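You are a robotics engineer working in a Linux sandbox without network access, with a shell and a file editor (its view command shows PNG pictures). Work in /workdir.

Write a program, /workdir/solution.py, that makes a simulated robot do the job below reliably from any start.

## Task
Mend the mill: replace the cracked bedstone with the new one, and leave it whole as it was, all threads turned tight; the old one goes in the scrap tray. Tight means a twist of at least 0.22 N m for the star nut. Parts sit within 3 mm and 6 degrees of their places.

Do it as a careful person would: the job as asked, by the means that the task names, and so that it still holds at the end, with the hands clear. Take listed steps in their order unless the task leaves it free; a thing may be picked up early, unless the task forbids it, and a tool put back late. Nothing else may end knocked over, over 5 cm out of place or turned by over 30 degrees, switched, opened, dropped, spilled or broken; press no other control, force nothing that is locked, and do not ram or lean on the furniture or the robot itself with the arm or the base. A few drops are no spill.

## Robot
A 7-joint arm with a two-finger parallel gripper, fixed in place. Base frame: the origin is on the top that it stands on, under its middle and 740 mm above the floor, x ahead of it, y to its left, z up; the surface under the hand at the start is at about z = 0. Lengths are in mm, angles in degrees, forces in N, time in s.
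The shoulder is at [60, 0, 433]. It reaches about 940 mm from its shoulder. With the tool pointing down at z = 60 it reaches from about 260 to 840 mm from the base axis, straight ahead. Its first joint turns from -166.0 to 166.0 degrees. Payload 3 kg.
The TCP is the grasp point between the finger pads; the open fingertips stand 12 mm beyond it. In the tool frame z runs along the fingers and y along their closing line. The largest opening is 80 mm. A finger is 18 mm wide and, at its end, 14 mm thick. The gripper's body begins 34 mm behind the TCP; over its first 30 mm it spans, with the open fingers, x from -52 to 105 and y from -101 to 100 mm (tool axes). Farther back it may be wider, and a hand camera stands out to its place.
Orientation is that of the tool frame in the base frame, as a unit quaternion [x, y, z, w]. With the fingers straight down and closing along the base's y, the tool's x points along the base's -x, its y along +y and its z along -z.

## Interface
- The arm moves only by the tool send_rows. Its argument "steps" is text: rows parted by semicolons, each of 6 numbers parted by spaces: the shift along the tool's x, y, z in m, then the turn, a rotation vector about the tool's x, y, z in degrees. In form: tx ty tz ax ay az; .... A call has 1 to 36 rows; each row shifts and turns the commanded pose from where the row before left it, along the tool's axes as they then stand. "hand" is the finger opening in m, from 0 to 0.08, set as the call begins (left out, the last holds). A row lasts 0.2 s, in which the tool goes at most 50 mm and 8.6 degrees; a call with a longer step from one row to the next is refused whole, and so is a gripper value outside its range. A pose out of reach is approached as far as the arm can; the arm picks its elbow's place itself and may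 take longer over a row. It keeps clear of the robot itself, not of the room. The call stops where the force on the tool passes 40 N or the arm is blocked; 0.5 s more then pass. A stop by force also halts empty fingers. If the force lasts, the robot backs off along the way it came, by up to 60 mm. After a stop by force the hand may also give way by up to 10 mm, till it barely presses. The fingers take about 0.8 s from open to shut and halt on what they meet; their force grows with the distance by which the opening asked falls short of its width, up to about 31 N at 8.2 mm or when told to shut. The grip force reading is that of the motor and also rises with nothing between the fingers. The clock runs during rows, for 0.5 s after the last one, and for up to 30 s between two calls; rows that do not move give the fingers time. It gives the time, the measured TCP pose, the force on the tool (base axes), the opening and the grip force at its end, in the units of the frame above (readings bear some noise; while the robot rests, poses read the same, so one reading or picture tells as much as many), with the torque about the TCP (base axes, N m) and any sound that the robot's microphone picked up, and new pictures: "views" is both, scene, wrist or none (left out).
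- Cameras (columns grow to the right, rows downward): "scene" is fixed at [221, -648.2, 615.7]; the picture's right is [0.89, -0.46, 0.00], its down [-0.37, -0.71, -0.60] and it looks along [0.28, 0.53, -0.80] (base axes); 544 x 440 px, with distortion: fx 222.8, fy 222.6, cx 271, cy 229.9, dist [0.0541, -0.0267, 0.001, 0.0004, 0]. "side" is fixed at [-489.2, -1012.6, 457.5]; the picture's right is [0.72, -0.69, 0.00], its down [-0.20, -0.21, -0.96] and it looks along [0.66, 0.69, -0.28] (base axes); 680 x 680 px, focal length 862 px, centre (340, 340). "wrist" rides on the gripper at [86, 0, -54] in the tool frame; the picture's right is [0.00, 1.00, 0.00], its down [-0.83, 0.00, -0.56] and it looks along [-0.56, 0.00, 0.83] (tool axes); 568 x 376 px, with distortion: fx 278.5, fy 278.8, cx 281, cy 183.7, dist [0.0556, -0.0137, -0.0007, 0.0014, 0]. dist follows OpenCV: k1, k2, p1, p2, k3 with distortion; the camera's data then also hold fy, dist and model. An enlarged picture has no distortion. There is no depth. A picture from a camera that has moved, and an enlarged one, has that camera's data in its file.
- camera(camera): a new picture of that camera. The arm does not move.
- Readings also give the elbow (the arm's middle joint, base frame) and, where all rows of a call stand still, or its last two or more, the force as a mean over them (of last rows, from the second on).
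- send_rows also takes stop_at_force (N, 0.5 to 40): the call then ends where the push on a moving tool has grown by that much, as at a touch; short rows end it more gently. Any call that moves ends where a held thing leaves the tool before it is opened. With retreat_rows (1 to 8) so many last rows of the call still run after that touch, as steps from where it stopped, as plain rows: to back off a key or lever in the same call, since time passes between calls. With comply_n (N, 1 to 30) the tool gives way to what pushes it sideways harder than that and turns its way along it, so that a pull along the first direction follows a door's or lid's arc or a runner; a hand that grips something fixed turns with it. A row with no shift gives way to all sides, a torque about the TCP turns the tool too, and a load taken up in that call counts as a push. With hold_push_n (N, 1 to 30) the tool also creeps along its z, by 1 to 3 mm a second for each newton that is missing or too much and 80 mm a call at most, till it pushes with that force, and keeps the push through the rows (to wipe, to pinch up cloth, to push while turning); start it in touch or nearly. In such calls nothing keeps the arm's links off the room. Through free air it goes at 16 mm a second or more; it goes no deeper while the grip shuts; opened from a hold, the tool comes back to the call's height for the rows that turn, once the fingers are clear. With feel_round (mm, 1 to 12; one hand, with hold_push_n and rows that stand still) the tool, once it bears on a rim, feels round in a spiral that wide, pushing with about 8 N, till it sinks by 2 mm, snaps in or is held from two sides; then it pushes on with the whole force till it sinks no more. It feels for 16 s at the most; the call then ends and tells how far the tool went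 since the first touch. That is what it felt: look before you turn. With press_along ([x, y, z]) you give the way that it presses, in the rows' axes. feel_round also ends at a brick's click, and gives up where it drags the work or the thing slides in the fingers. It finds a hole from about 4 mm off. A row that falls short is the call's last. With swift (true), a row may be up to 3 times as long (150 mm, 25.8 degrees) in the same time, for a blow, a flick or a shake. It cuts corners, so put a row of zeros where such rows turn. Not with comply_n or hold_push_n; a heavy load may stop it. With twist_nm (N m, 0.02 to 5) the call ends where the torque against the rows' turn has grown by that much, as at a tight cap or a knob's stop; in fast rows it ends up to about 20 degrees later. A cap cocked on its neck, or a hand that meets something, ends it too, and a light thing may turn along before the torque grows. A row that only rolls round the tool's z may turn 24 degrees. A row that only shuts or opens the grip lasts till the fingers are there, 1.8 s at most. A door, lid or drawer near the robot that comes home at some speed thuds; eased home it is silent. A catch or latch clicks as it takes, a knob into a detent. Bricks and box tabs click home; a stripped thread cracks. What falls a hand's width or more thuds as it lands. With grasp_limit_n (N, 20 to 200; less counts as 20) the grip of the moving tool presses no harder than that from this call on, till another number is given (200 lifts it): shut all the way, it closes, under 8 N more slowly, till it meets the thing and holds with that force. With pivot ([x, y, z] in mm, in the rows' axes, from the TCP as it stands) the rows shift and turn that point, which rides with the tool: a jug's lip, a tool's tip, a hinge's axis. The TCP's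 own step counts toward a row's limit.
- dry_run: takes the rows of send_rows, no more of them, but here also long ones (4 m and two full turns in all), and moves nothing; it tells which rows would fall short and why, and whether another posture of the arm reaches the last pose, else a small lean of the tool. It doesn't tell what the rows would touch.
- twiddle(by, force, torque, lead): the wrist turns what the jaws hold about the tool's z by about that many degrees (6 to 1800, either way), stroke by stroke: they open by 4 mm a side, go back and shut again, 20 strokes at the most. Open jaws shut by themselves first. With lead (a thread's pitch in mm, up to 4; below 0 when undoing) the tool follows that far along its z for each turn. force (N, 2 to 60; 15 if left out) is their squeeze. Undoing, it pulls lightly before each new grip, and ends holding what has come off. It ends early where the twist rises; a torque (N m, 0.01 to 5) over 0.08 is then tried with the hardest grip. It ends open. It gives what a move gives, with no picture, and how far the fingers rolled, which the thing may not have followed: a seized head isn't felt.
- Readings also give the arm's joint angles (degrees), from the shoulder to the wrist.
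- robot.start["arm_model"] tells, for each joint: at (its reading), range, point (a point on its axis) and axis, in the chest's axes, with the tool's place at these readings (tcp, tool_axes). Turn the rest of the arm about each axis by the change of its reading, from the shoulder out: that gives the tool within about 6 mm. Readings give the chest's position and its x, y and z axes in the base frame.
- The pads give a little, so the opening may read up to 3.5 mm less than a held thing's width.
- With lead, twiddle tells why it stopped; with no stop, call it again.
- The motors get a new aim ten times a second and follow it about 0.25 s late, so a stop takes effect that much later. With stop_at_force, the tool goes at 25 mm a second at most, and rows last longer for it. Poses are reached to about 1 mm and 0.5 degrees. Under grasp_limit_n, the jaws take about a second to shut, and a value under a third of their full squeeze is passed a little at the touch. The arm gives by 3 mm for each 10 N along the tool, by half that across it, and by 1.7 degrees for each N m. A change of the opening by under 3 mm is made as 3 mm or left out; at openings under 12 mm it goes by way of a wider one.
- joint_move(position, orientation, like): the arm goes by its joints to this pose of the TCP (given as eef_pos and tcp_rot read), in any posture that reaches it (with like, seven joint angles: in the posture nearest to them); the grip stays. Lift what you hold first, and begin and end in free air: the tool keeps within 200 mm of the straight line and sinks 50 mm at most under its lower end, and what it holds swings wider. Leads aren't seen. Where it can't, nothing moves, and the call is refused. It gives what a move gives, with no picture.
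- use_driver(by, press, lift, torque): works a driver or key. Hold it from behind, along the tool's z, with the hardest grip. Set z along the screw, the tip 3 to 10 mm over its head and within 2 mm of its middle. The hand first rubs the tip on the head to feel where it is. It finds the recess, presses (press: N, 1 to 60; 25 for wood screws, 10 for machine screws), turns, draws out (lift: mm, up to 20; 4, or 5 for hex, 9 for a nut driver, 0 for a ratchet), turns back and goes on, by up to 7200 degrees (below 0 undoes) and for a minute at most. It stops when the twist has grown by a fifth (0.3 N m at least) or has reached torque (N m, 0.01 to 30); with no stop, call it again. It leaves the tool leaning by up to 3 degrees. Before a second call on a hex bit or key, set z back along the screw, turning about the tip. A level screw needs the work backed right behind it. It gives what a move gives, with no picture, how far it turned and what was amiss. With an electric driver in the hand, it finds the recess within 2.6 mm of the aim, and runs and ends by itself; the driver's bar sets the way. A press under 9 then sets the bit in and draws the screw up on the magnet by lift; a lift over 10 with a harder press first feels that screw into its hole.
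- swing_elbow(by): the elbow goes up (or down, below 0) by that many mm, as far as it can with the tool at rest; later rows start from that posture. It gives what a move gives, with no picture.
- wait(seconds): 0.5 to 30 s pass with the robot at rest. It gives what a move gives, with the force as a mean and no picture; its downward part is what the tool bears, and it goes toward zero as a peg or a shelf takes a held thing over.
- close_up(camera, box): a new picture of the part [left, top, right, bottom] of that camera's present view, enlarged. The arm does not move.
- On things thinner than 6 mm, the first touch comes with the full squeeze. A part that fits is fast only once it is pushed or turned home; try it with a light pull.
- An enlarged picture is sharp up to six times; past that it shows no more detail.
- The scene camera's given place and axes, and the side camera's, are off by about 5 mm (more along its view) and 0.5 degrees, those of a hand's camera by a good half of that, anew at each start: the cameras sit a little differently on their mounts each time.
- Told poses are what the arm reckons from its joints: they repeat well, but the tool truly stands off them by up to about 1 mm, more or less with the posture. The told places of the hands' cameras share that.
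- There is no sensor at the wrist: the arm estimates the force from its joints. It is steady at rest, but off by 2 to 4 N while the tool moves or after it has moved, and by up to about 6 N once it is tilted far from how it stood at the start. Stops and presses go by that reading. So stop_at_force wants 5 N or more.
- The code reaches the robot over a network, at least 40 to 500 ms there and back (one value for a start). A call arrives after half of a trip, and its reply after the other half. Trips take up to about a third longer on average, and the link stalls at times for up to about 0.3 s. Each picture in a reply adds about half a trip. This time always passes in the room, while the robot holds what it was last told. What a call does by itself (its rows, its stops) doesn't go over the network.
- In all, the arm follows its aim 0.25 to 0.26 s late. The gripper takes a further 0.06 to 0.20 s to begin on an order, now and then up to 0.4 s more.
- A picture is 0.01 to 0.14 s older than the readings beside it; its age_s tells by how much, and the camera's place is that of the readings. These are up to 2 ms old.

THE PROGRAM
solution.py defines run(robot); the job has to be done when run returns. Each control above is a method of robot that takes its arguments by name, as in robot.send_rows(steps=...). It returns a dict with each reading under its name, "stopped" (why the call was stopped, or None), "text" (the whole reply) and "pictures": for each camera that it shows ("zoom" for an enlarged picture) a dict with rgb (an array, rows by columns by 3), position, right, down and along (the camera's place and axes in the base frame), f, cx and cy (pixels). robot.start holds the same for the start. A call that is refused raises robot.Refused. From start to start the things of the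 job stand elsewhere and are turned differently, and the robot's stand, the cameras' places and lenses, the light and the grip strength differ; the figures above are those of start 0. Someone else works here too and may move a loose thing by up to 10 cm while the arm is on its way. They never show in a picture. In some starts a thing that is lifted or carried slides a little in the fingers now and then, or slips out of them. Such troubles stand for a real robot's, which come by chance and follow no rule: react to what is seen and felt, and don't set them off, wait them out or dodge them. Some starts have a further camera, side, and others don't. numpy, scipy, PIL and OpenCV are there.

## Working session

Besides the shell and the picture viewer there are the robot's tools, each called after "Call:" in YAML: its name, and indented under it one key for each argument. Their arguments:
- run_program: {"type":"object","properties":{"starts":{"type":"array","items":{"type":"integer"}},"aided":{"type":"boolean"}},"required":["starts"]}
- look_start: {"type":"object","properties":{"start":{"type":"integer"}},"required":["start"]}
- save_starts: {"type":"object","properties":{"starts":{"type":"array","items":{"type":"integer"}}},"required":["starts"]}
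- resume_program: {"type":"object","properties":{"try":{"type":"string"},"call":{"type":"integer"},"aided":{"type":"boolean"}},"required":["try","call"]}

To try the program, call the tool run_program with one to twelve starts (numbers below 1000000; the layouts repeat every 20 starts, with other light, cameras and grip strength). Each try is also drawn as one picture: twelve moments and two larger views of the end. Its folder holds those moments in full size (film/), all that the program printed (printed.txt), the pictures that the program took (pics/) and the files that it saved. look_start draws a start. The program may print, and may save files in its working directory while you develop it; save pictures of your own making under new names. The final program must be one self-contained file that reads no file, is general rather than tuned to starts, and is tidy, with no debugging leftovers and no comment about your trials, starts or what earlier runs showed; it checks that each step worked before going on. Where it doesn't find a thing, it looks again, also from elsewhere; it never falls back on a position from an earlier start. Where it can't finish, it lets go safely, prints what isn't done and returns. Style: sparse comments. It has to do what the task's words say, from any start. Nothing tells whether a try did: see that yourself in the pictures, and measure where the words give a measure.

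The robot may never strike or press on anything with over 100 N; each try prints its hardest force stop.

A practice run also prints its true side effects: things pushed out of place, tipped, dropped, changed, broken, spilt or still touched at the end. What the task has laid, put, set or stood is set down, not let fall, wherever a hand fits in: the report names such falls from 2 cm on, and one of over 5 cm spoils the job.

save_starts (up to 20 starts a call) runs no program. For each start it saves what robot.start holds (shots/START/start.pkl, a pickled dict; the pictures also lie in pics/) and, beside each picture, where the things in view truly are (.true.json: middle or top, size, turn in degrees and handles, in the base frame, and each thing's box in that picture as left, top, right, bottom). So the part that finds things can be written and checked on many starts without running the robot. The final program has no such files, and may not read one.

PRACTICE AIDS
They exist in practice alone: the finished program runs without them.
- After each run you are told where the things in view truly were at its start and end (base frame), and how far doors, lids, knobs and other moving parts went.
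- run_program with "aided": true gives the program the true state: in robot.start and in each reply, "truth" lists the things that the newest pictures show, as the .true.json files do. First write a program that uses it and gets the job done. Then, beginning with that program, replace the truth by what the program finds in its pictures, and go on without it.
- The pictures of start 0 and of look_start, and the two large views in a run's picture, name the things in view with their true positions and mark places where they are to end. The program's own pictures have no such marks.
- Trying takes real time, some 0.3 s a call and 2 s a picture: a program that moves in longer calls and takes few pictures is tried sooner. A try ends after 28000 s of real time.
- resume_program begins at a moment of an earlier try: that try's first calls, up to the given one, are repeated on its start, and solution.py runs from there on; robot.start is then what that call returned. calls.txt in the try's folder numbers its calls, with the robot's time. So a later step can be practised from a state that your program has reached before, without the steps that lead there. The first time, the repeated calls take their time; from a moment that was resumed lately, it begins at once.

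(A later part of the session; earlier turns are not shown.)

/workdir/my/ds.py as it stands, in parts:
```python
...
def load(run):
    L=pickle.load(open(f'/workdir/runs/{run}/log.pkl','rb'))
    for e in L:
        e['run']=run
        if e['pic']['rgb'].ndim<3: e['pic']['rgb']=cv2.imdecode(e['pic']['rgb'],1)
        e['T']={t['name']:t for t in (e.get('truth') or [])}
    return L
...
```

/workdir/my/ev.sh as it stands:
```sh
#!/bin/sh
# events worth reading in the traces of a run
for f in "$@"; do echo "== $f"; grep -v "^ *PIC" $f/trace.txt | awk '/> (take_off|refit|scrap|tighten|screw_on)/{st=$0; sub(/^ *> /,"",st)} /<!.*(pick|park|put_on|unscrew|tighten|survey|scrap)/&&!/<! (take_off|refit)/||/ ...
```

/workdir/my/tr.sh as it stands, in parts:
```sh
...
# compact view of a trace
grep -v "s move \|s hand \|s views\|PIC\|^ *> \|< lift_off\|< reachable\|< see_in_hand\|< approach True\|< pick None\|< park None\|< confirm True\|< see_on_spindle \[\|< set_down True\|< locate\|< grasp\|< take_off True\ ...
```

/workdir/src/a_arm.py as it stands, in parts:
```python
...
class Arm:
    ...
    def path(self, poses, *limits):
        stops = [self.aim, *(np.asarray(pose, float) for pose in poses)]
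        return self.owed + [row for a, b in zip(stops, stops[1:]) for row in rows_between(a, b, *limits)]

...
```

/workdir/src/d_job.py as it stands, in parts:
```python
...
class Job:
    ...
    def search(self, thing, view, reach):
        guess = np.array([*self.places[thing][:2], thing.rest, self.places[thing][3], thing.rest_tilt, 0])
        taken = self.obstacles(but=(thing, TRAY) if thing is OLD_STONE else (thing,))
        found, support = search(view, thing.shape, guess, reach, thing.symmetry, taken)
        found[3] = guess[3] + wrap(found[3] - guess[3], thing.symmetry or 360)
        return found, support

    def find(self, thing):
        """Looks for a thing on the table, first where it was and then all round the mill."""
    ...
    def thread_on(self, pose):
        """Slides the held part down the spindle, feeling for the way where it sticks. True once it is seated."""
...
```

```bash
cd /workdir; my/ev.sh runs/022_* | sed 's/roll,pause,hold_push_n,press_along,//; s/ e \[0.0,0.0,0.0\]//; s/ Tz [-0-9.]*//; s/stopped in row//' | cut -c1-170; for s in 133 139; do grep -v "^ *PIC" runs/022_start$s/trace.txt | grep -B7 -m1 "<! " | sed 's/^ *//' | cut -c1-150; done
```

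```text
== runs/022_start115
refit runner stone: 406s feel_round [449.6,159.5,96.6,240.3,44.5] F [-0.3,-1.9,2.2] gap 55.2 sw 62  3: it sank and be
== runs/022_start123
scrap: <! pick Slipped('the cracked bedstone slips out of the fingers')
scrap: <! scrap Slipped('the cracked bedstone slips out of the fingers')
== runs/022_start124
refit new bedstone: <! pick Slipped('the new bedstone slips out of the fingers')
refit new bedstone: > find new bedstone
refit new bedstone: 383s feel_round [449.4,57.5,81.1,-89.9,46.2] F [1.9,-0.6,-0.1] gap 55.0 sw 7  3: it sank and bear
refit runner stone: < confirm False [439.9,-73.0,20.0,45.1,0.0,0.0]
refit runner stone: < approach False 
refit runner stone: > find runner stone
refit hopper: 458s move [704.7,-250.1,268.6,-89.8,0.0] F [0.8,0.5,-0.9] gap 0.0 sw 2  4: the held thing left the tool; the commande heard: thud
refit hopper: <! put_on Slipped('the hopper slips out of the fingers')
refit hopper: > find hopper
== runs/022_start128
refit star nut: 546s feel_round [501.3,157.9,182.0,0.1,0.0] e [-0.8,0.9,-3.2] F [-0.3,-6.3,5.5] gap 35.5 sw 6 
== runs/022_start131
== runs/022_start132
== runs/022_start133
take_off runner stone: <! park Trouble('no safe pose is within reach')
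take_off runner stone: <! park Trouble('no safe pose is within reach')
== runs/022_start134
refit star nut: 584s feel_round [352.2,107.7,176.5,-0.2,0.1] F [-1.6,0.3,5.1] gap 35.9 sw 1  3: the force on the t
== runs/022_start136
refit star nut: 586s feel_round [500.7,-278.0,182.4,-45.1,0.0] e [-0.6,0.1,-0.1] F [10.4,-4.4,6.0] gap 35.5 sw 3 
refit star nut: 605s feel_round [500.1,-277.9,182.3,-45.0,-1.1] e [0.0,-0.1,-0.1] F [1.6,12.8,7.5] gap 35.5 sw 2 
refit star nut: 624s feel_round [500.1,-278.0,182.2,-45.5,-1.2] e [-0.1,0.5,0.0] F [1.2,-2.4,5.5] gap 35.5 sw 2 
refit star nut: 632s feel_round [499.8,-278.3,182.2,-43.3,-1.2] F [0.4,1.4,-0.8] gap 35.5 sw 2  3: it sank and b
refit star nut: < thread_on False 
refit star nut: 658s feel_round [500.7,-278.1,185.6,-45.1,-1.5] e [-0.9,0.4,-3.3] F [3.9,-3.1,7.4] gap 35.5 sw 1 
== runs/022_start137
take_off star nut: 180s move [336.2,-224.9,226.1,-76.8,0.1] F [-0.2,2.5,0.3] gap 0.0 sw 12  30: the held thing left the tool; the command heard: thud
take_off star nut: <! park Slipped('the star nut slips out of the fingers')
take_off star nut: > find star nut
take_off runner stone: <! pick Slipped('the runner stone slips out of the fingers')
refit new bedstone: < refit False 
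refit new bedstone: <! pick Slipped('the new bedstone slips out of the fingers')
refit new bedstone: > find new bedstone
refit runner stone: 604s feel_round [429.4,-64.4,91.2,-117.6,45.3] F [-1.2,0.1,5.0] gap 55.4 sw 16  3: it sank and b
refit collar: < confirm False [372.1,-277.6,14.5,-90.2,0.0,0.0]
refit collar: < approach False 
refit collar: > find collar
== runs/022_start138
refit star nut: <! put_on Slipped('the star nut slips out of the fingers')
refit star nut: > find star nut
refit star nut: 543s move [402.6,-239.7,225.2,-41.5,0.3] F [-1.7,-1.7,-1.2] gap 0.0 sw 1  10: the held thing left the tool; the command heard: thud
refit star nut: <! put_on Slipped('the star nut slips out of the fingers')
refit star nut: > find star nut
refit star nut: <! put_on Slipped('the star nut slips out of the fingers')
refit star nut: > find star nut
refit star nut: 622s feel_round [435.4,-212.0,184.8,-44.9,-5.6] e [0.4,1.0,-0.3] F [-3.6,-1.7,7.6] gap 35.1 sw 4 
refit star nut: 641s feel_round [435.8,-211.0,183.4,-46.2,-5.7] e [1.8,-0.8,-0.4] F [-0.3,1.9,7.8] gap 35.4 sw 4 
refit star nut: 661s feel_round [437.6,-211.8,183.0,-46.0,-6.0] e [-0.6,0.9,0.0] F [-3.3,0.8,6.5] gap 35.4 sw 4 
refit star nut: 680s feel_round [437.0,-210.9,183.3,-45.8,-5.9] e [0.9,-1.1,-0.2] F [-3.3,-1.3,6.7] gap 35.4 sw 4 
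refit star nut: < thread_on False 
refit star nut: 700s feel_round [446.4,-215.9,170.3,-45.1,-13.9] F [-2.1,-0.1,-0.6] gap 35.4 sw 4  3: it sank an
refit star nut: < see_on_spindle None 
refit star nut: > find star nut
== runs/022_start139
take_off runner stone: <! park Trouble('no safe pose is within reach')
take_off runner stone: <! park Trouble('no safe pose is within reach')
> lift_off
299s stop_at_force [171.6,323.1,104.5,-45.3,45.0] e [0.2,0.6,-1.5] F [3.3,3.2,-1.5] Tz -0.01 gap 55.4 sw 4 
302s step [171.6,323.1,210.0,-45.3,45.0] e [-1.0,-0.3,-1.6] F [0.6,0.4,0.6] Tz 0.1 gap 55.4 sw 3 
< lift_off None 
< pick None 
> park
> reachable .
<! reachable Trouble('no safe pose is within reach')
> lift_off
289s stop_at_force [450.4,158.7,104.5,-89.9,45.0] e [0.2,0.4,-0.1] F [1.4,0.6,-0.9] Tz 0.01 gap 55.5 sw 4 
292s step [450.4,158.7,210.0,-89.9,45.0] e [0.1,0.5,-0.6] F [-1.6,0.6,1.3] Tz -0.15 gap 55.5 sw 3 
< lift_off None 
< pick None 
> park
> reachable .
<! reachable Trouble('no safe pose is within reach')
```

```bash
cd /workdir && n() { echo "== $1"; awk '/> refit star nut/,/> screw_on/' runs/022_start$1/trace.txt | grep "FIT\|SEARCH\|< grasp\|< update\|< see_in\|step,stop\|feel\|left the" | sed 's/^ *//; s/roll,pause,hold_push_n,press_along,//; s/ Tz [-0-9.]*//; s/stopped in row//; s/support //; s/true //' | cut -c1-135 | head -$2; }; n 128 12; n 134 12; n 136 14; n 138 40
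```

```text
== 128
FIT nut [490.7,-33.4,15.0,-44.4,0.0,0.0] 0.72 ERR [-0.3,-0.4,2.0] yaw 0.6 tilt 0
515s step,stop_at_force [490.7,-33.4,15.0,15.6,0.0] e [0.8,-0.9,0.1] F [0.1,-1.5,-0.1] gap 59.8 sw 2 
FIT nut [490.8,-34.9,15.0,15.6,0.5,0.6] 0.62 ERR [-0.2,-0.9,2.0] yaw 0.2 tilt 0
< see_in_hand [0.8,0.2,-0.5,0.6] 
< grasp None Hold([0.5,0.0,0.1],0.0,0.0)
FIT nut [500.4,157.3,208.0,0.1,0.3,-0.5] 0.71 ERR [-1.6,0.3,2.0] yaw -0.3 tilt 0
< see_in_hand [0.7,0.0,-0.3,-0.5] 
< update_hold None Hold([0.5,0.0,0.1],0.0,0.0)
528s step,stop_at_force [501.3,157.9,182.0,0.1,0.0] e [-0.7,0.0,0.0] F [-1.2,-0.4,-1.3] gap 35.5 sw 7  6: the force on the tool changed
546s feel_round [501.3,157.9,182.0,0.1,0.0] e [-0.8,0.9,-3.2] F [-0.3,-6.3,5.5] gap 35.5 sw 6 
548s step,stop_at_force [500.5,158.8,178.9,-0.2,-0.5] e [-0.1,-0.1,0.0] F [1.0,-3.7,-0.5] gap 35.5 sw 7  5: the force on the tool chang
FIT nut [499.5,157.9,178.7,-0.4,0.0,0.0] 0.64 ERR [-0.5,-0.1,2.7] yaw 0.6 tilt 0
== 134
FIT nut [402.1,-84.2,15.0,-44.5,0.0,0.0] 0.71 ERR [0.1,-1.2,2.0] yaw 0.5 tilt 0
569s step,stop_at_force [402.1,-84.2,15.0,15.5,0.0] e [0.1,0.5,0.3] F [2.8,-1.5,1.2] gap 59.7 sw 1 
FIT nut [401.4,-83.9,15.4,15.5,-0.0,1.2] 0.64 ERR [-0.6,-0.9,2.4] yaw 1.7 tilt 0
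< see_in_hand [0.8,-0.1,0.0,1.2] 
< grasp None Hold([0.3,-0.0,0.3],0.0,0.0)
FIT nut [350.2,108.3,208.8,-0.1,0.7,-0.6] 0.71 ERR [-0.9,-0.7,2.8] yaw 0.3 tilt 0
< see_in_hand [1.4,-0.4,-0.7,-0.6] 
< update_hold None Hold([0.3,0.0,0.3],0.0,0.0)
582s step,stop_at_force [351.0,108.1,182.4,-0.1,0.0] e [-0.0,-0.1,0.0] F [2.4,-1.2,2.4] gap 35.4 sw 3  4: the force on the tool changed
584s feel_round [352.2,107.7,176.5,-0.2,0.1] e [0.0,0.0,0.0] F [-1.6,0.3,5.1] gap 35.9 sw 1  3: the force on the tool passed its limit 
586s step,stop_at_force [352.2,107.7,176.5,-0.2,0.1] e [0.0,0.1,0.0] F [-1.8,-0.5,5.9] gap 35.9 sw 1  3: the force on the tool changed 
FIT nut [349.7,108.2,178.9,-0.5,0.0,0.0] 0.71 ERR [-0.3,0.2,2.9] yaw -0.5 tilt 0
== 136
FIT nut [273.3,-321.4,15.0,-89.0,0.0,0.0] 0.72 ERR [-0.7,-0.4,2.0] yaw 0.0 tilt 0
554s step,stop_at_force [273.3,-321.4,15.0,-29.0,0.0] e [-0.2,0.1,0.0] F [1.6,0.5,-1.3] gap 60.2 sw 0 
FIT nut [272.8,-321.0,15.3,-29.0,0.4,-1.0] 0.63 ERR [-1.2,0.0,2.3] yaw -1.0 tilt 0
< see_in_hand [0.4,-0.3,-0.4,-1.0] 
< grasp None Hold([-0.2,0.0,-0.0],0.0,0.0)
FIT nut [500.1,-276.8,208.3,-45.1,0.6,0.0] 0.71 ERR [-0.9,0.2,2.3] yaw -0.1 tilt 0
< see_in_hand [0.8,-0.4,-0.6,0.0] 
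< update_hold None Hold([-0.2,0.0,-0.0],0.0,0.0)
569s step,stop_at_force [500.7,-278.0,182.4,-45.1,0.0] e [-0.5,-0.0,0.0] F [0.8,0.7,-1.6] gap 35.5 sw 3  4: the force on the tool chang
586s feel_round [500.7,-278.0,182.4,-45.1,0.0] e [-0.6,0.1,-0.1] F [10.4,-4.4,6.0] gap 35.5 sw 3 
588s step,stop_at_force [500.1,-277.9,182.3,-45.0,-1.1] e [0.0,0.0,0.0] F [0.6,-0.2,-0.8] gap 35.5 sw 3  6: the force on the tool chang
605s feel_round [500.1,-277.9,182.3,-45.0,-1.1] e [0.0,-0.1,-0.1] F [1.6,12.8,7.5] gap 35.5 sw 2 
606s step,stop_at_force [500.1,-278.0,182.2,-45.5,-1.2] e [0.0,0.1,0.0] F [0.3,0.8,-0.3] gap 35.5 sw 2  5: the force on the tool change
624s feel_round [500.1,-278.0,182.2,-45.5,-1.2] e [-0.1,0.5,0.0] F [1.2,-2.4,5.5] gap 35.5 sw 2 
== 138
FIT nut [291.6,-335.1,15.0,-88.6,0.0,0.0] 0.72 ERR [-0.4,0.9,2.0] yaw 0.4 tilt 0
512s step,stop_at_force [291.6,-335.1,15.0,-28.6,0.0] e [0.4,0.5,-0.6] F [-1.4,0.1,0.1] gap 59.9 sw 3 
FIT nut [291.3,-334.3,15.0,-28.6,0.7,0.2] 0.65 ERR [-0.8,0.7,2.0] yaw 0.6 tilt 0
< see_in_hand [0.8,-0.6,-0.7,0.2] 
< grasp None Hold([0.1,-0.0,-0.6],0.0,0.0)
518s move [291.3,-334.2,145.8,-28.8,-0.2] e [0.0,0.0,0.0] F [-1.7,-1.0,-1.3] gap 0.0 sw 6  3: the held thing left the tool; the command
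SEARCH nut [293.1,-335.6,15.0,-28.0,0.0,0.0] 0.71 ERR [0.1,-0.6,2.0] yaw 1.0 tilt 0
FIT nut [292.5,-334.9,15.0,-28.7,0.0,0.0] 0.72 ERR [-0.5,0.1,2.0] yaw 0.3 tilt 0
536s step,stop_at_force [292.5,-334.9,15.0,-28.7,0.0] e [0.2,-0.0,0.0] F [-1.3,-0.6,-0.7] gap 59.9 sw 3 
FIT nut [292.1,-334.5,14.8,-28.7,0.3,1.1] 0.64 ERR [-1.0,0.5,1.8] yaw 1.3 tilt 0
< see_in_hand [0.8,0.1,-0.3,1.1] 
< grasp None Hold([0.2,-0.0,-0.0],0.0,0.0)
543s move [402.6,-239.7,225.2,-41.5,0.3] e [0.0,0.0,0.0] F [-1.7,-1.7,-1.2] gap 0.0 sw 1  10: the held thing left the tool; the command
SEARCH nut [358.1,-320.3,15.0,-40.4,0.0,0.0] 0.52 ERR [0.1,0.7,2.0] yaw -2.4 tilt 180
FIT nut [361.2,-319.7,15.0,-37.5,0.0,0.0] 0.56 ERR [3.2,1.3,2.0] yaw 0.5 tilt 180
561s step,stop_at_force [361.2,-319.7,15.0,-157.5,12.0] e [0.8,-0.4,-0.2] F [-2.5,-0.1,0.5] gap 59.7 sw 15 
FIT nut [364.7,-319.4,17.9,-157.5,11.0,-0.9] 0.46 ERR [7.2,2.8,5.0] yaw 0.6 tilt 180
< see_in_hand [3.4,-2.4,1.0,-0.9] 
< grasp None Hold([-0.5,-0.0,-0.3],12.0,0.0)
568s move [361.3,-319.6,171.6,-157.5,12.0] e [0.0,0.0,0.0] F [-1.5,0.2,-1.4] gap 0.0 sw 10  4: the held thing left the tool; the comman
SEARCH nut [409.6,-312.7,15.0,-138.5,0.0,0.0] 0.48 
SEARCH nut [408.7,-313.5,15.0,-137.2,0.0,0.0] 0.62 
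FIT nut [407.5,-315.9,15.0,-137.1,0.0,0.0] 0.52 
591s step,stop_at_force [407.5,-315.9,15.0,42.9,0.0] e [0.4,-0.3,-0.8] F [-1.3,0.3,-0.5] gap 59.7 sw 4 
FIT nut [401.5,-321.8,21.3,42.9,-2.0,-2.9] 0.47 ERR [-9.4,-7.7,8.3] yaw -2.9 tilt 180
< see_in_hand [8.6,-5.9,2.0,-2.9] 
< grasp None Hold([0.1,0.0,-0.8],0.0,0.0)
FIT nut [424.5,-201.1,211.5,-44.9,5.6,-2.8] 0.46 ERR [-7.7,8.1,6.5] yaw -2.6 tilt 180
< see_in_hand [7.5,-4.3,-5.6,-2.8] 
< update_hold None Hold([7.5,0.0,-4.3],-5.6,0.0)
622s feel_round [435.4,-212.0,184.8,-44.9,-5.6] e [0.4,1.0,-0.3] F [-3.6,-1.7,7.6] gap 35.1 sw 4 
624s step,stop_at_force [435.8,-211.0,183.4,-46.2,-5.7] e [0.0,-0.1,0.0] F [-0.9,-1.1,-1.3] gap 35.4 sw 4  4: the force on the tool cha
641s feel_round [435.8,-211.0,183.4,-46.2,-5.7] e [1.8,-0.8,-0.4] F [-0.3,1.9,7.8] gap 35.4 sw 4 
644s step,stop_at_force [437.6,-211.8,183.0,-46.0,-6.0] e [-0.9,0.3,0.0] F [-1.5,0.0,0.4] gap 35.4 sw 4  4: the force on the tool chang
661s feel_round [437.6,-211.8,183.0,-46.0,-6.0] e [-0.6,0.9,0.0] F [-3.3,0.8,6.5] gap 35.4 sw 4 
663s step,stop_at_force [437.0,-210.9,183.3,-45.8,-5.9] e [0.7,0.0,0.0] F [-0.5,-0.3,-1.3] gap 35.4 sw 4  4: the force on the tool chan
680s feel_round [437.0,-210.9,183.3,-45.8,-5.9] e [0.9,-1.1,-0.2] F [-3.3,-1.3,6.7] gap 35.4 sw 4 
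683s step,stop_at_force [437.9,-212.0,183.0,-44.6,-6.0] e [0.1,-0.2,0.0] F [-3.1,-0.6,-0.6] gap 35.4 sw 4  4: the force on the tool cha
FIT nut [428.8,-204.1,247.9,-44.6,9.0,-1.2] 0.49 ERR [-11.5,11.3,6.9] yaw -0.8 tilt 179
< see_in_hand [11.0,-6.4,-15.0,-1.2] 
```

```bash
cd /workdir
cat > my/t21.py <<'EOF'
import sys,re,glob; sys.path.insert(0,'/workdir/my'); import ds,numpy as np
rows=[]
for f in sorted(glob.glob('/workdir/runs/019_*')+glob.glob('/workdir/runs/022_*')):
    t=open(f+'/trace.txt').read(); m=re.search(r'< survey True \[(.*?)\]\[(.*?)\]',t)
    if not m: continue
    M=np.array(eval(m[1])); L=ds.load(f.split('/')[-1]); T=[e['T']['new bedstone']['centre'] for e in L[-6:] if 'new bedstone' in e['T']]
    N=[e['T']['star nut']['centre'] for e in L[:9] if 'star nut' in e['T']]
    if not N: continue
    a=np.radians(M[3]); R=np.array([[np.cos(a),np.sin(a)],[-np.sin(a),np.cos(a)]])
    nf=[e['fits'][-1][1] for e in L if e['tag']=='see_on_spindle' and e['fits'] and e['fits'][-1][0]=='nut']
    s=t[t.find('> refit star nut'):]; first=re.search(r'> thread_on.*?step,stop_at_force \[(.*?)\] e \[(.*?)\]',s,re.S)
    c=np.array(eval(first[1]))[:3]+eval(first[2]) if first else np.zeros(3)
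    print(f[-3:],'mill-true',np.round(R@(M[:2]-N[0][:2]),1),'nutfit-mill',np.round(R@(nf[0][:2]-M[:2]),1),np.round(R@(nf[-1][:2]-M[:2]),1),'tcp-mill',np.round(R@(c[:2]-M[:2]),1),round(c[2],1),m[2])
EOF
python my/t21.py
```

```text
100 mill-true [-0.5 -0.4] nutfit-mill [-0.7 -0.2] [-0.7  0.4] tcp-mill [-1.   1.1] 176.3 -4.0,-2.3,-4.4,0.1,-0.1,0.3
101 mill-true [-0.2 -0.6] nutfit-mill [-0.8 -0.1] [-0.7 -0.1] tcp-mill [0.4 0.3] 180.0 -0.1,-4.0,0.1,0.4,-0.2,0.1
102 mill-true [ 0.  -0.1] nutfit-mill [-0.7  0.1] [-1.  0.] tcp-mill [ 0.1 -0.2] 176.2 -1.2,-2.4,-0.8,0.3,0.3,0.1
104 mill-true [ 0.3 -0.1] nutfit-mill [-0.9 -0. ] [-0.8 -0.2] tcp-mill [-0.3  0.2] 176.9 0.1,-3.2,3.6,-0.0,-0.0,0.1
105 mill-true [0.6 0.4] nutfit-mill [-0.9  0.3] [-0.7  0.4] tcp-mill [-1.9 -0.2] 176.4 1.9,-2.3,5.1,0.1,0.1,-0.1
106 mill-true [ 1.  -0.2] nutfit-mill [-0.8  0.5] [-0.8  0.7] tcp-mill [ 0.4 -0.2] 176.7 1.1,1.7,-1.2,0.4,0.4,0.1
107 mill-true [ 0.1 -0. ] nutfit-mill [-0.4 -0.1] [-0.4  0.2] tcp-mill [0.  0.1] 176.4 -2.7,1.6,5.2,0.1,-0.1,0.2
109 mill-true [-0.3  0. ] nutfit-mill [-0.1 -0.5] [ 0.2 -0.1] tcp-mill [0.1 0.1] 176.3 -0.3,-2.1,1.6,-0.1,0.2,-0.3
110 mill-true [-0.2  0.6] nutfit-mill [-0.7 -0. ] [-0.7  0. ] tcp-mill [-0.1  0. ] 176.7 0.9,0.5,2.7,0.3,-0.1,-0.4
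114 mill-true [0.  0.3] nutfit-mill [-0.6 -0.3] [-0.4 -0.1] tcp-mill [-0.2  0.1] 177.2 -3.3,1.0,1.1,0.3,-0.1,0.4
115 mill-true [-1.2 -0.2] nutfit-mill [-0.1 -0.3] [-0.1 -0.3] tcp-mill [-448.8 -157.8] 0.0 0.8,1.3,-4.2,0.2,-0.5,0.0
116 mill-true [-0.2 -1.1] nutfit-mill [-0.5  0.5] [-0.4  0.4] tcp-mill [-1.1  0.4] 177.6 2.0,-1.9,3.0,-0.0,-0.3,0.0
115 mill-true [-1.3 -0.3] nutfit-mill [-0.2 -0. ] [-0.2  0. ] tcp-mill [0.  0.3] 178.7 0.8,1.2,-4.3,0.1,-0.5,-0.0
123 mill-true [-0.3  0.4] nutfit-mill [-0.7  0.3] [-0.6  0.2] tcp-mill [-0.6  0.1] 181.9 -1.6,-1.0,1.4,-0.1,0.2,-0.0
124 mill-true [0. 0.] nutfit-mill [-0.6  0. ] [-0.6 -0.2] tcp-mill [0.  0.2] 181.9 1.3,0.7,1.6,0.2,-0.5,0.1
128 mill-true [ 0.8 -0.1] nutfit-mill [-0.9  0.2] [-0.6  0. ] tcp-mill [-0.2  0. ] 182.0 -0.8,-2.0,2.9,0.1,-0.6,0.3
131 mill-true [-0.2  0. ] nutfit-mill [-0.8  0.2] [-0.5  0.3] tcp-mill [-0.5  0.2] 179.3 0.7,-3.1,0.4,-0.0,-0.0,-0.2
132 mill-true [0.1 0.6] nutfit-mill [-0.9  0.2] [-0.7  0.1] tcp-mill [-0.3 -0.2] 178.1 0.7,-0.6,3.7,0.5,-0.1,-0.3
133 mill-true [-0.2 -1.1] nutfit-mill [-0.2  0.5] [-0.2  0.5] tcp-mill [-349.2 -109. ] 0.0 -0.9,0.1,-3.7,0.6,0.1,0.1
134 mill-true [0.8 0.1] nutfit-mill [-1.2 -0. ] [-1.   0.1] tcp-mill [ 0.2 -0.1] 182.4 3.8,-0.4,-0.8,0.3,0.1,-0.1
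136 mill-true [ 0.7 -1. ] nutfit-mill [-0.6 -0.3] [-0.4 -0.2] tcp-mill [-0.6 -0.3] 182.4 -0.8,-1.2,-1.5,0.0,0.0,0.3
137 mill-true [-0.6 -0.5] nutfit-mill [-0.7 -0. ] [-0.4  0.4] tcp-mill [ 0.  -0.1] 178.6 2.7,1.0,1.3,0.6,0.1,-0.2
138 mill-true [-0.6  0.3] nutfit-mill [-0.6  0.1] [0.3 0.2] tcp-mill [7.6 0.9] 183.4 3.9,-1.0,4.3,0.1,-0.2,0.1
139 mill-true [0.4 0.7] nutfit-mill [-0.6  0.1] [-0.6  0.1] tcp-mill [-450.7 -157.9] 0.0 -0.4,-0.5,-1.3,0.5,0.1,0.2
```

```bash
cd /workdir && wc -l src/* && cat src/a_arm.py
```

```text
  226 src/a_arm.py
   96 src/b_shapes.py
  165 src/c_view.py
  644 src/d_job.py
  380 src/m1.py
   67 src/z_log.py
 1578 total
"""Replaces the mill's cracked bedstone, guided by the wrist camera and by touch."""
from contextlib import suppress
from dataclasses import dataclass, replace

import cv2
import numpy as np
from scipy.optimize import least_squares
from scipy.spatial.transform import Rotation

SHOULDER = np.array([60.0, 0.0, 433.0])
FIRST_AXIS = SHOULDER[:2]
UP = np.array([0.0, 0.0, 1.0])
STILL = [0.0] * 6


class Trouble(Exception):
    pass


class Slipped(Trouble):
    pass


class OutOfReach(Trouble):
    pass


def spin(degrees):
    return Rotation.from_euler('z', degrees, degrees=True)


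def tipped(yaw, tilt):
    return spin(yaw) * Rotation.from_euler('y', tilt, degrees=True)


def heading(degrees):
    return np.array([np.cos(np.radians(degrees)), np.sin(np.radians(degrees))])


def bearing(vector):
    return float(np.degrees(np.arctan2(vector[1], vector[0])))


def wrap(angle, period=360.0):
    return (angle + period / 2) % period - period / 2


def unit(vector):
    return vector / np.linalg.norm(vector)


def lattice(*axes):
    return np.stack(np.meshgrid(*axes, indexing='ij'), -1).reshape(-1, len(axes)).astype(float)


def span(half, step):
    return step * np.arange(-round(half / step), round(half / step) + 1)


# A hand pose is [x, y, z, yaw, lean]. At yaw 0 the wrist camera is on the -x side;
# a positive lean tips the hand's body toward the yaw and lifts the camera.
def attitude(yaw, lean):
    return tipped(yaw, lean) * Rotation.from_quat([0, 1, 0, 0])


def azimuth(place):
    return bearing(place[:2] - FIRST_AXIS)


def radius(place):
    return np.linalg.norm(place[:2] - FIRST_AXIS)


def easy_yaw(place, yaw, period=360.0):
    """The equivalent yaw nearest to the middle of the wrist's range at that place."""
    middle = azimuth(place) + 45
    return middle + wrap(yaw - middle, period)


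def raised(pose, by):
    return np.array([*pose[:2], pose[2] + by, *pose[3:]], float)


def at_height(pose, z):
    return raised(pose, z - pose[2])


def within_reach(pose):
    return np.array([*(FIRST_AXIS + np.clip(radius(pose), 300, 690) * heading(azimuth(pose))), *pose[2:]])


def forearm(pose, swing=0.0):
    """Roughly, with the elbow up: the hand's root, the forearm's direction and the arm's left."""
    root = pose[:3] - 207 * attitude(*pose[3:]).apply(UP)
    line = root - SHOULDER
    length, left = np.linalg.norm(line), np.array([*heading(bearing(line) + 90), 0])
    dip = np.arccos(min((length ** 2 + 440 ** 2 - 327 ** 2) / (2 * length * 440), 1))
    turn = Rotation.from_rotvec(np.radians(swing) * unit(line)) * Rotation.from_rotvec(dip * left)
    return root, turn.apply(unit(line)), left


def awkward(pose):
    """Whether the wrist has to bend backward, which throws the elbow out."""
    _, along, left = forearm(pose)
    return bool(np.cross(along, attitude(*pose[3:]).apply(UP)) @ left < 0)


def rows_between(a, b, step, turn, roll):
    d = b - a
    only_rolls = np.linalg.norm(d[:3]) < abs(d[3]) / 220 and max(abs(a[4]), abs(b[4])) < 0.01
    count = int(np.ceil(max(np.linalg.norm(d[:3]) / step, np.hypot(d[3], d[4]) / (roll if only_rolls else turn)) - 1e-4))
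    poses = np.linspace(a, b, count + 1)
    rows = []
    for p, q in zip(poses, poses[1:]):
        back = attitude(*p[3:]).inv()
        rows.append([*back.apply(q[:3] - p[:3]) / 1000, *(back * attitude(*q[3:])).as_rotvec(degrees=True)])
    return rows


def as_text(rows):
    return '; '.join(' '.join(f'{value:.7f}' for value in row) for row in rows)


class Arm:
    """Moves by absolute poses. `aim` follows the commanded pose, from which the robot's rows start."""

    def __init__(self, robot):
        self.robot = robot
        self.reply = robot.start
        self.resync()

    @property
    def position(self):
        return np.array(self.reply['eef_pos'], float)

    @property
    def rotation(self):
        return Rotation.from_quat(self.reply['tcp_rot'])

    @property
    def gap(self):
        return self.reply['finger_gap']

    def resync(self):
        axes = self.rotation.as_matrix()
        by_joints = azimuth(self.position) - self.reply['joint angles'][6]
        yaw = by_joints + wrap(bearing(axes[:, 1]) - 90 - by_joints)
        self.aim = np.array([*self.position, yaw, np.degrees(np.arcsin(axes[2, 0]))])
        straighten = (self.rotation.inv() * attitude(*self.aim[3:])).as_rotvec(degrees=True)
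        count = int(np.linalg.norm(straighten) / 8) + 1
        self.owed = [[0, 0, 0, *straighten / count]] * count

    def path(self, poses, *limits):
        stops = [self.aim, *(np.asarray(pose, float) for pose in poses)]
        return self.owed + [row for a, b in zip(stops, stops[1:]) for row in rows_between(a, b, *limits)]

    def reaches(self, *poses):
        try:
            return 'fall short' not in self.robot.dry_run(steps=as_text(self.path(poses, 400, 45, 45) + [STILL]))['text']
        except self.robot.Refused:
            return False

    def move(self, *poses, step=40.0, roll=23.9, pause=0, **options):
        """Goes through the poses. False if a touch or a slip stopped the arm."""
        rows = self.path(poses, step, min(roll, 8.0), roll) + [STILL] * pause or [STILL]
        for first in range(0, len(rows), 36):
            self.reply = self.robot.send_rows(steps=as_text(rows[first:first + 36]), **options)
            if self.reply['stopped']:
                break
        began, goal = self.aim, np.array(poses[-1] if poses else self.aim, float)
        way = goal - began
        if not self.reply['stopped']:
            self.aim, self.owed = goal, []
        elif 'on the row' in self.reply['stopped'] and len(poses) == 1 and np.abs(way[:3]).max() > 3 * np.abs(way[3:]).max():
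            self.aim, self.owed = began + way * ((self.position - began[:3]) @ way[:3]) / (way[:3] @ way[:3]), []
        else:
            self.resync()
        return not self.reply['stopped']

    def is_at(self, pose, within):
        askew = (self.rotation.inv() * attitude(*pose[3:])).magnitude()
        return np.linalg.norm(self.position - pose[:3]) < within and np.degrees(askew) < 0.7 * within

    def go(self, *poses, within=3.0, **options):
        """Goes through free air and makes sure of arriving. False if the arm was stopped."""
        goal = np.asarray(poses[-1], float)
        for attempt in range(3):
            if not self.move(*poses, **options):
                return False
            if self.is_at(goal, within if attempt == 0 else 3.0):
                return True
            self.resync()
            self.lift_elbow()
            poses = [goal]
        raise OutOfReach('the arm does not reach where it has to go')

    def lower(self, pose, beyond=0.0, force=8.0):
        """Feels its way down to a pose, slowly at the end. Gives the height left over."""
        if self.aim[2] > pose[2] + 8:
            for _ in range(2):
                if self.move(raised(pose, 6), stop_at_force=force):
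                    break
            else:
                return self.position[2] - pose[2]
        self.move(raised(pose, -beyond), step=1.5, stop_at_force=force)
        return self.position[2] - pose[2]

    def press(self, *poses, **options):
        down = self.rotation.inv().apply(-UP).tolist()
        self.move(*poses, roll=2.0, pause=3, hold_push_n=10, press_along=down, **options)
        self.resync()

    def jaws(self, opening):
        self.move(pause=3, hand=min(opening, 80) / 1000)

    def lift_elbow(self):
        root, _, left = forearm(self.aim)
        out = np.cross(unit(root - SHOULDER), self.reply['elbow'] - SHOULDER)
        if abs(unit(out) @ left) < np.cos(np.radians(22)):
            with suppress(self.robot.Refused):
                self.reply = self.robot.swing_elbow(by=400)

    def twiddle(self, **options):
        self.reply = self.robot.twiddle(**options)
        self.resync()
        return self.reply['stopped'] or ''
```

```bash
cd /workdir && cat src/b_shapes.py src/c_view.py
```

```text
ANGLES = np.linspace(-np.pi, np.pi, 361)


def boxy(half_x, half_y):
    return ((np.cos(ANGLES) / half_x) ** 40 + (np.sin(ANGLES) / half_y) ** 40) ** (-1 / 40)


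def lobed(core, reach, lobe):
    off = np.radians(wrap(np.degrees(ANGLES), 60))
    across = lobe ** 2 - (reach * np.sin(off)) ** 2
    return np.maximum(core, np.where(across > 0, reach * np.cos(off) + np.sqrt(np.abs(across)), 0))


def resample(line, spacing, groove=False):
    """Evenly spaced points on a polyline, the direction at each, and whether it is a dark line or an edge."""
    line = np.asarray(line, float)
    run = np.r_[0, np.cumsum(np.linalg.norm(np.diff(line, axis=0), axis=1))]
    count = max(int(run[-1] / spacing), 1)
    at = (np.arange(count) + 0.5) * run[-1] / count
    a, b = (np.stack([np.interp(at + s, run, c) for c in line.T], 1) for s in (-0.1, 0.1))
    return (a + b) / 2, (b - a) / np.linalg.norm(b - a, axis=1, keepdims=True), np.full(count, groove)


def loop(radius, z, x=0.0):
    return np.stack([x + radius * np.cos(ANGLES), radius * np.sin(ANGLES), np.full_like(ANGLES, z)], 1)


class Solid:
    """An outline (radius by angle) swept along z and scaled by a profile of (scale, z)."""

    def __init__(self, profile, outline=1.0, x=0.0, rims=None):
        self.scales, self.heights = np.array(profile, float).T
        self.outline = outline * np.ones_like(ANGLES)
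        self.x = x
        self.loops = [loop(s * self.outline, z, x) for s, z in profile]
        self.rims = self.loops if rims is None else [self.loops[k] for k in rims]

    def flanks(self, eye):
        lines = []
        for low, high in zip(self.loops, self.loops[1:]):
            facing = (np.cross(np.diff(low, axis=0), (high - low)[1:]) * (eye - low[1:])).sum(1) > 0
            if high[0, 2] - low[0, 2] > 3:
                lines += [(low[k], high[k]) for k in np.flatnonzero(facing != np.roll(facing, 1))]
        return lines

    def contains(self, points):
        x, y, z = points[..., 0] - self.x, points[..., 1], points[..., 2]
        limit = np.interp(z, self.heights, self.scales) * np.interp(np.arctan2(y, x), ANGLES, self.outline)
        return (np.hypot(x, y) < limit - 0.4) & (z > self.heights[0] + 0.3) & (z < self.heights[-1] - 0.3)


class Shape:
    """Solids and lines marked on them; the origin lies `origin` above their z = 0."""

    def __init__(self, solids, marks=(), origin=0.0, spacing=1.5, blockers=(), grooves=()):
        self.solids, self.blockers = solids, [*solids, *blockers]
        self.origin, self.spacing = origin * UP, spacing
        self.size = np.ptp(np.concatenate([line for s in solids for line in s.loops])[:, :2], axis=0).max()
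        self.fixed = [resample(line, spacing) for line in [rim for s in solids for rim in s.rims] + list(marks)]
        self.fine = [resample(line, spacing, True) for line in grooves]

    def edges(self, eye):
        eye = eye + self.origin
        lines = self.fixed + [resample(line, self.spacing) for s in self.solids for line in s.flanks(eye)]
        lines += self.fine if np.linalg.norm(eye) < 260 else []
        points, tangents, grooves = (np.concatenate(column) for column in zip(*lines))
        rays = (eye - points) / np.linalg.norm(eye - points, axis=1, keepdims=True)
        probes = points[:, None] + rays[:, None] * np.geomspace(1.5, 150, 30)[:, None]
        seen = ~np.any([s.contains(probes).any(1) for s in self.blockers], 0)
        return points[seen] - self.origin, tangents[seen], grooves[seen]


def bedstone_marks():
    corners = [(6.3, 6.3, 18), (-6.3, 6.3, 18), (-6.3, -6.3, 18), (6.3, -6.3, 18)]
    grooves = [((*(11 * heading(a - 5.5)), 18), (*(27 * heading(a - 27.4)), 18)) for a in np.arange(16) * 22.5]
    return list(zip(corners, np.roll(corners, 1, 0))), grooves


HOPPER_PROFILE = [(40, 0), (40, 43.5), (27, 55.5), (27, 83.7)]
SQUARE_HOLE, GROOVES = bedstone_marks()
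SHAPES = dict(
    nut=Shape([Solid([(1, 5.7), (1, 18.3), (0.92, 19.6)], lobed(16.2, 14.5, 5.1))], [loop(5.2, 19.6)] * 3, 15, 1.0),
    collar=Shape([Solid([(15, 0), (15, 7.6)])], [loop(6.2, 7.6)], 14.5, 1.0),
    crank=Shape([Solid([(11.9, 5.8), (11.9, 61.5)]), Solid([(1, 53.5), (1, 60)], boxy(38, 5.5), 47, rims=[1]),
                 Solid([(6, 59), (11, 74), (11, 86), (7, 93.5)], x=74, rims=[])], [loop(5.3, 61.5)], 63),
    hopper=Shape([Solid(HOPPER_PROFILE)], [loop(21.9, 83.7)], 86, 2.5),
    runner=Shape([Solid([(28.2, 0), (28.2, 17.3)])], [[(x, -27, 17.3), (x, 27, 17.3)] for x in (-5.5, 5.5)] + [loop(5.3, 11.5)] * 3, 20),
    stone=Shape([Solid([(28.2, 0), (28.2, 17.3)])], SQUARE_HOLE * 3, 20, grooves=GROOVES),
    old=Shape([Solid([(28, 0), (28, 18)])], SQUARE_HOLE, 20),
    tray=Shape([Solid([(0.98, 1), (1, 25.5)], boxy(60, 60))], [], 0, 4),
    mill=Shape([Solid([(1, 1), (1, 48)], boxy(59.5, 59.5)), Solid([(r, z + 50) for r, z in HOPPER_PROFILE])],
               [loop(21.9, 133.7)], 0, 3,
               [Solid([(11.5, 90), (11.5, 146), (19, 147), (19, 174)]), Solid([(1, 132), (1, 146)], boxy(38, 7), 47),
                Solid([(12, 143), (12, 179)], x=74)]))


CAMERA_ON_TOOL = [86.2, 0.0, -54.1]


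# A part's pose is [x, y, z, yaw, tilt, twist]: turns about z, the new y and its own axis.
def turned(pose):
    return tipped(pose[3], pose[4]) * spin(pose[5])


def placed(pose, points):
    return turned(pose).apply(points) + pose[:3]


class View:
    """A picture of the wrist camera. `mount` holds the camera's shift and turn from its told place."""

    def __init__(self, picture, arm_position, arm_rotation, gap, mount):
        self.told = arm_position + arm_rotation.apply(CAMERA_ON_TOOL)
        self.told_axes = np.array([picture[k] for k in ('right', 'down', 'along')], float)
        self.focal = np.array([picture['f'], picture.get('fy', picture['f'])])
        self.middle = np.array([picture['cx'], picture['cy']])
        self.distortion = picture.get('dist', [0.0] * 5)
        self.mount = mount
        rgb = np.asarray(picture['rgb'], np.float32)
        self.clear = np.zeros(rgb.shape[:2], np.float32)
        self.clear[3:-3, 3:-3] = 1
        for side in (-1, 1):
            for block in (((0, 13), (15, 13), (0, -9), (15, -9)), ((7, -9), (16, -9), (19, -25), (32, -25))):
                corners = [(x, side * (gap / 2 + out), z) for x in (-10, 10) for out, z in block]
                pixels = self.project(arm_rotation.apply(corners) + arm_position)
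                cv2.fillConvexPoly(self.clear, cv2.convexHull(pixels.astype(np.int32)), 0)
        self.smooth = cv2.GaussianBlur(rgb, (0, 0), 0.7)
        self.log = np.log(cv2.GaussianBlur(rgb, (0, 0), 1.2) + 8)
        dx, dy = (cv2.Sobel(self.log, -1, *order, scale=1 / 8) for order in ((1, 0), (0, 1)))
        tensor = np.stack([dx * dx - dy * dy, 2 * dx * dy, dx * dx + dy * dy], -1).sum(2)
        floor = max(6 * float(np.median(tensor[..., 2])), 4e-4)
        tensor = cv2.GaussianBlur(tensor, (0, 0), 0.8)
        self.grain = tensor[..., :2] / (tensor[..., 2:] + floor) * self.clear[..., None]
        warmth = self.log[..., 0] - self.log[..., 2]
        self.foreign = np.clip((warmth - np.percentile(warmth[self.clear > 0], 20) - 0.1) / 0.15, 0, 1).astype(np.float32)

    def camera(self, mount=None):
        mount = self.mount if mount is None else mount
        return self.told + mount[:3] @ self.told_axes, Rotation.from_rotvec(mount[3:], degrees=True).as_matrix() @ self.told_axes

    def project(self, points, mount=None):
        eye, axes = self.camera(mount)
        local = (points - eye) @ axes.T
        x, y = np.moveaxis(np.clip(local[..., :2] / np.maximum(local[..., 2:], 1), -1.4, 1.4), -1, 0)
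        k1, k2, p1, p2, k3 = self.distortion
        r = x * x + y * y
        radial = 1 + r * (k1 + r * (k2 + r * k3))
        bent = [x * radial + 2 * p1 * x * y + p2 * (r + 2 * x * x), y * radial + p1 * (r + 2 * y * y) + 2 * p2 * x * y]
        return np.stack(bent, -1) * self.focal + self.middle

    def sample(self, image, pixels):
        flat = pixels.reshape(-1, 2).astype(np.float32)
        padded = np.resize(flat, (len(flat) // 1024 + 1, 1024, 2))
        values = cv2.remap(image, padded, None, cv2.INTER_LINEAR)
        return values.reshape(-1, *image.shape[2:])[:len(flat)].reshape(*pixels.shape[:-1], *image.shape[2:])

    def outline(self, shape, pose, mount=None):
        """The shape's edges that face the camera: local points, their pixels and unit normals."""
        points, tangents, grooves = shape.edges(turned(pose).inv().apply(self.camera(mount)[0] - pose[:3]))
        pixels = self.project(placed(pose, points), mount)
        along = self.project(placed(pose, points + 0.2 * tangents), mount) - pixels
        along /= np.linalg.norm(along, axis=1, keepdims=True) + 1e-9
        return points, pixels, along[:, ::-1] * [1, -1], grooves

    def support(self, shape, pose, shifts=np.zeros((1, 3))):
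        """How well the picture's edges follow the shape's, for each shift of the pose (1 at best)."""
        points, _, normals, _ = self.outline(shape, pose)
        pixels = self.project(placed(pose, points) + shifts[:, None])
        double = np.stack([normals[:, 0] ** 2 - normals[:, 1] ** 2, 2 * normals[:, 0] * normals[:, 1]], 1)
        shown = np.maximum(self.sample(self.clear, pixels).sum(1), 0.55 * len(points))
        return (self.sample(self.grain, pixels) * double).sum((1, 2)) / shown

    def contrast(self, shape, pose, shifts):
        """A coarse match, for each shift: how much of the shape's outline has the table outside it and not inside."""
        points, pixels, normals, _ = self.outline(shape, pose)
        normals *= np.sign(((pixels - pixels.mean(0)) * normals).sum(1, keepdims=True))
        some = slice(None, None, len(points) // 80 + 1)
        pixels = self.project(placed(pose, points[some]) + shifts[:, None])
        inner, outer = (self.sample(self.foreign, pixels + side * normals[some]) for side in (-4, 4))
        return (inner * (1.3 - outer) * self.sample(self.clear, pixels)).mean(1)

    def nearest_edges(self, pixels, normals, grooves, reach):
        steps = np.arange(-reach - 1, reach + 1.01, 0.5)
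        line = pixels[:, None] + steps[:, None] * normals[:, None]
        colours = self.sample(self.smooth, line)
        change = np.linalg.norm(colours[:, 2:] - colours[:, :-2], axis=2)
        grey = colours[:, 1:-1].sum(2)
        change = np.where(grooves[:, None], grey.max(1, keepdims=True) - grey, change)
        inner, offsets = change[:, 1:-1], steps[2:-2]
        peaks = (inner >= change[:, :-2]) & (inner > change[:, 2:])
        best = np.argmax(peaks * np.sqrt(inner) * np.exp(-(offsets / reach) ** 2), 1)
        rows = np.arange(len(pixels))
        before, peak, after = (change[rows, best + k] for k in range(3))
        offset = offsets[best] + np.clip(0.25 * (after - before) / (2 * peak - before - after + 1e-6), -0.25, 0.25)
        hits = pixels + offset[:, None] * normals
        double = np.stack([normals[:, 0] ** 2 - normals[:, 1] ** 2, 2 * normals[:, 0] * normals[:, 1]], 1)
        return hits, peaks[rows, best] * np.clip((self.sample(self.grain, hits) * double).sum(1), 0, 1)


def refine(views, shape, pose, spread, mount_spread=np.zeros(6), reaches=(4, 3, 2)):
    """Least-squares fit of a pose, and of the camera's mount if it is given a spread."""
    first, spread = np.r_[pose, views[0].mount], np.r_[spread, mount_spread]
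    free = np.flatnonzero(spread)

    def unpack(q):
        values = first.copy()
        values[free] += q * spread[free]
        return values[:6], values[6:]

    def misfit(q):
        pose, mount = unpack(q)
        gaps = np.concatenate([((view.project(placed(pose, points), mount) - hits) * normals).sum(1)
                               for view, points, normals, hits, _ in matches])
        weights = np.concatenate([match[4] for match in matches])
        return np.r_[weights * np.sign(gaps) * np.sqrt(np.log1p((gaps / 0.6) ** 2)), q]

    q = np.zeros(len(free))
    for reach in reaches:
        matches = []
        for view in views:
            points, pixels, normals, grooves = view.outline(shape, *unpack(q))
            matches.append((view, points, normals, *view.nearest_edges(pixels, normals, grooves, reach)))
        q = least_squares(misfit, q, max_nfev=15).x
    return unpack(q)


def fit(view, shape, pose, shifts, turns, spread, toll=0.0):
    """Tries all shifts (at a toll for each mm) and turns of a pose and refines the best. Gives the pose and its support."""
    trials = []
    for turn in turns:
        trial = pose + np.r_[0, 0, 0, turn]
        scores = view.support(shape, trial, shifts) - toll * np.linalg.norm(shifts, axis=1)
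        trials.append((scores.max(), trial + np.r_[shifts[scores.argmax()], 0, 0, 0]))
    pose = refine([view], shape, max(trials, key=lambda t: t[0])[1], spread)[0]
    return pose, view.support(shape, pose)[0]


def search(view, shape, pose, reach, symmetry, taken=()):
    """The best fit of a shape that rests on the table within reach of a pose, away from the taken discs."""
    step = max(np.linalg.norm(view.told - pose[:3]) / 60, 3)
    shifts = lattice(span(reach, step), span(reach, step), [0])
    places = pose[:3] + shifts
    likely = view.sample(view.clear, view.project(places * [1, 1, 0.5])) > 0
    for x, y, radius, _ in taken:
        likely &= np.hypot(places[:, 0] - x, places[:, 1] - y) > radius
    shifts = shifts[likely]
    if not len(shifts):
        return pose, 0.0
    yaws = np.arange(0, symmetry or 1, 10.0)
    scores = np.array([view.contrast(shape, pose + [0, 0, 0, yaw, 0, 0], shifts) for yaw in yaws])
    fits = []
    for _ in range(5):
        turn, best = np.unravel_index(scores.argmax(), scores.shape)
        scores[:, np.linalg.norm(shifts - shifts[best], axis=1) < shape.size / 2] = -1
        near = span(1.4 * step, step / 3)
        turns = lattice(span(min(symmetry / 2, 45), 4) if symmetry else [0], [0], [0])
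        fits.append(fit(view, shape, pose + [*shifts[best], yaws[turn], 0, 0], lattice(near, near, [0]), turns,
                        [3, 3, 0, 3 * bool(symmetry), 0, 0]))
    return max(fits, key=lambda found: found[1])
```

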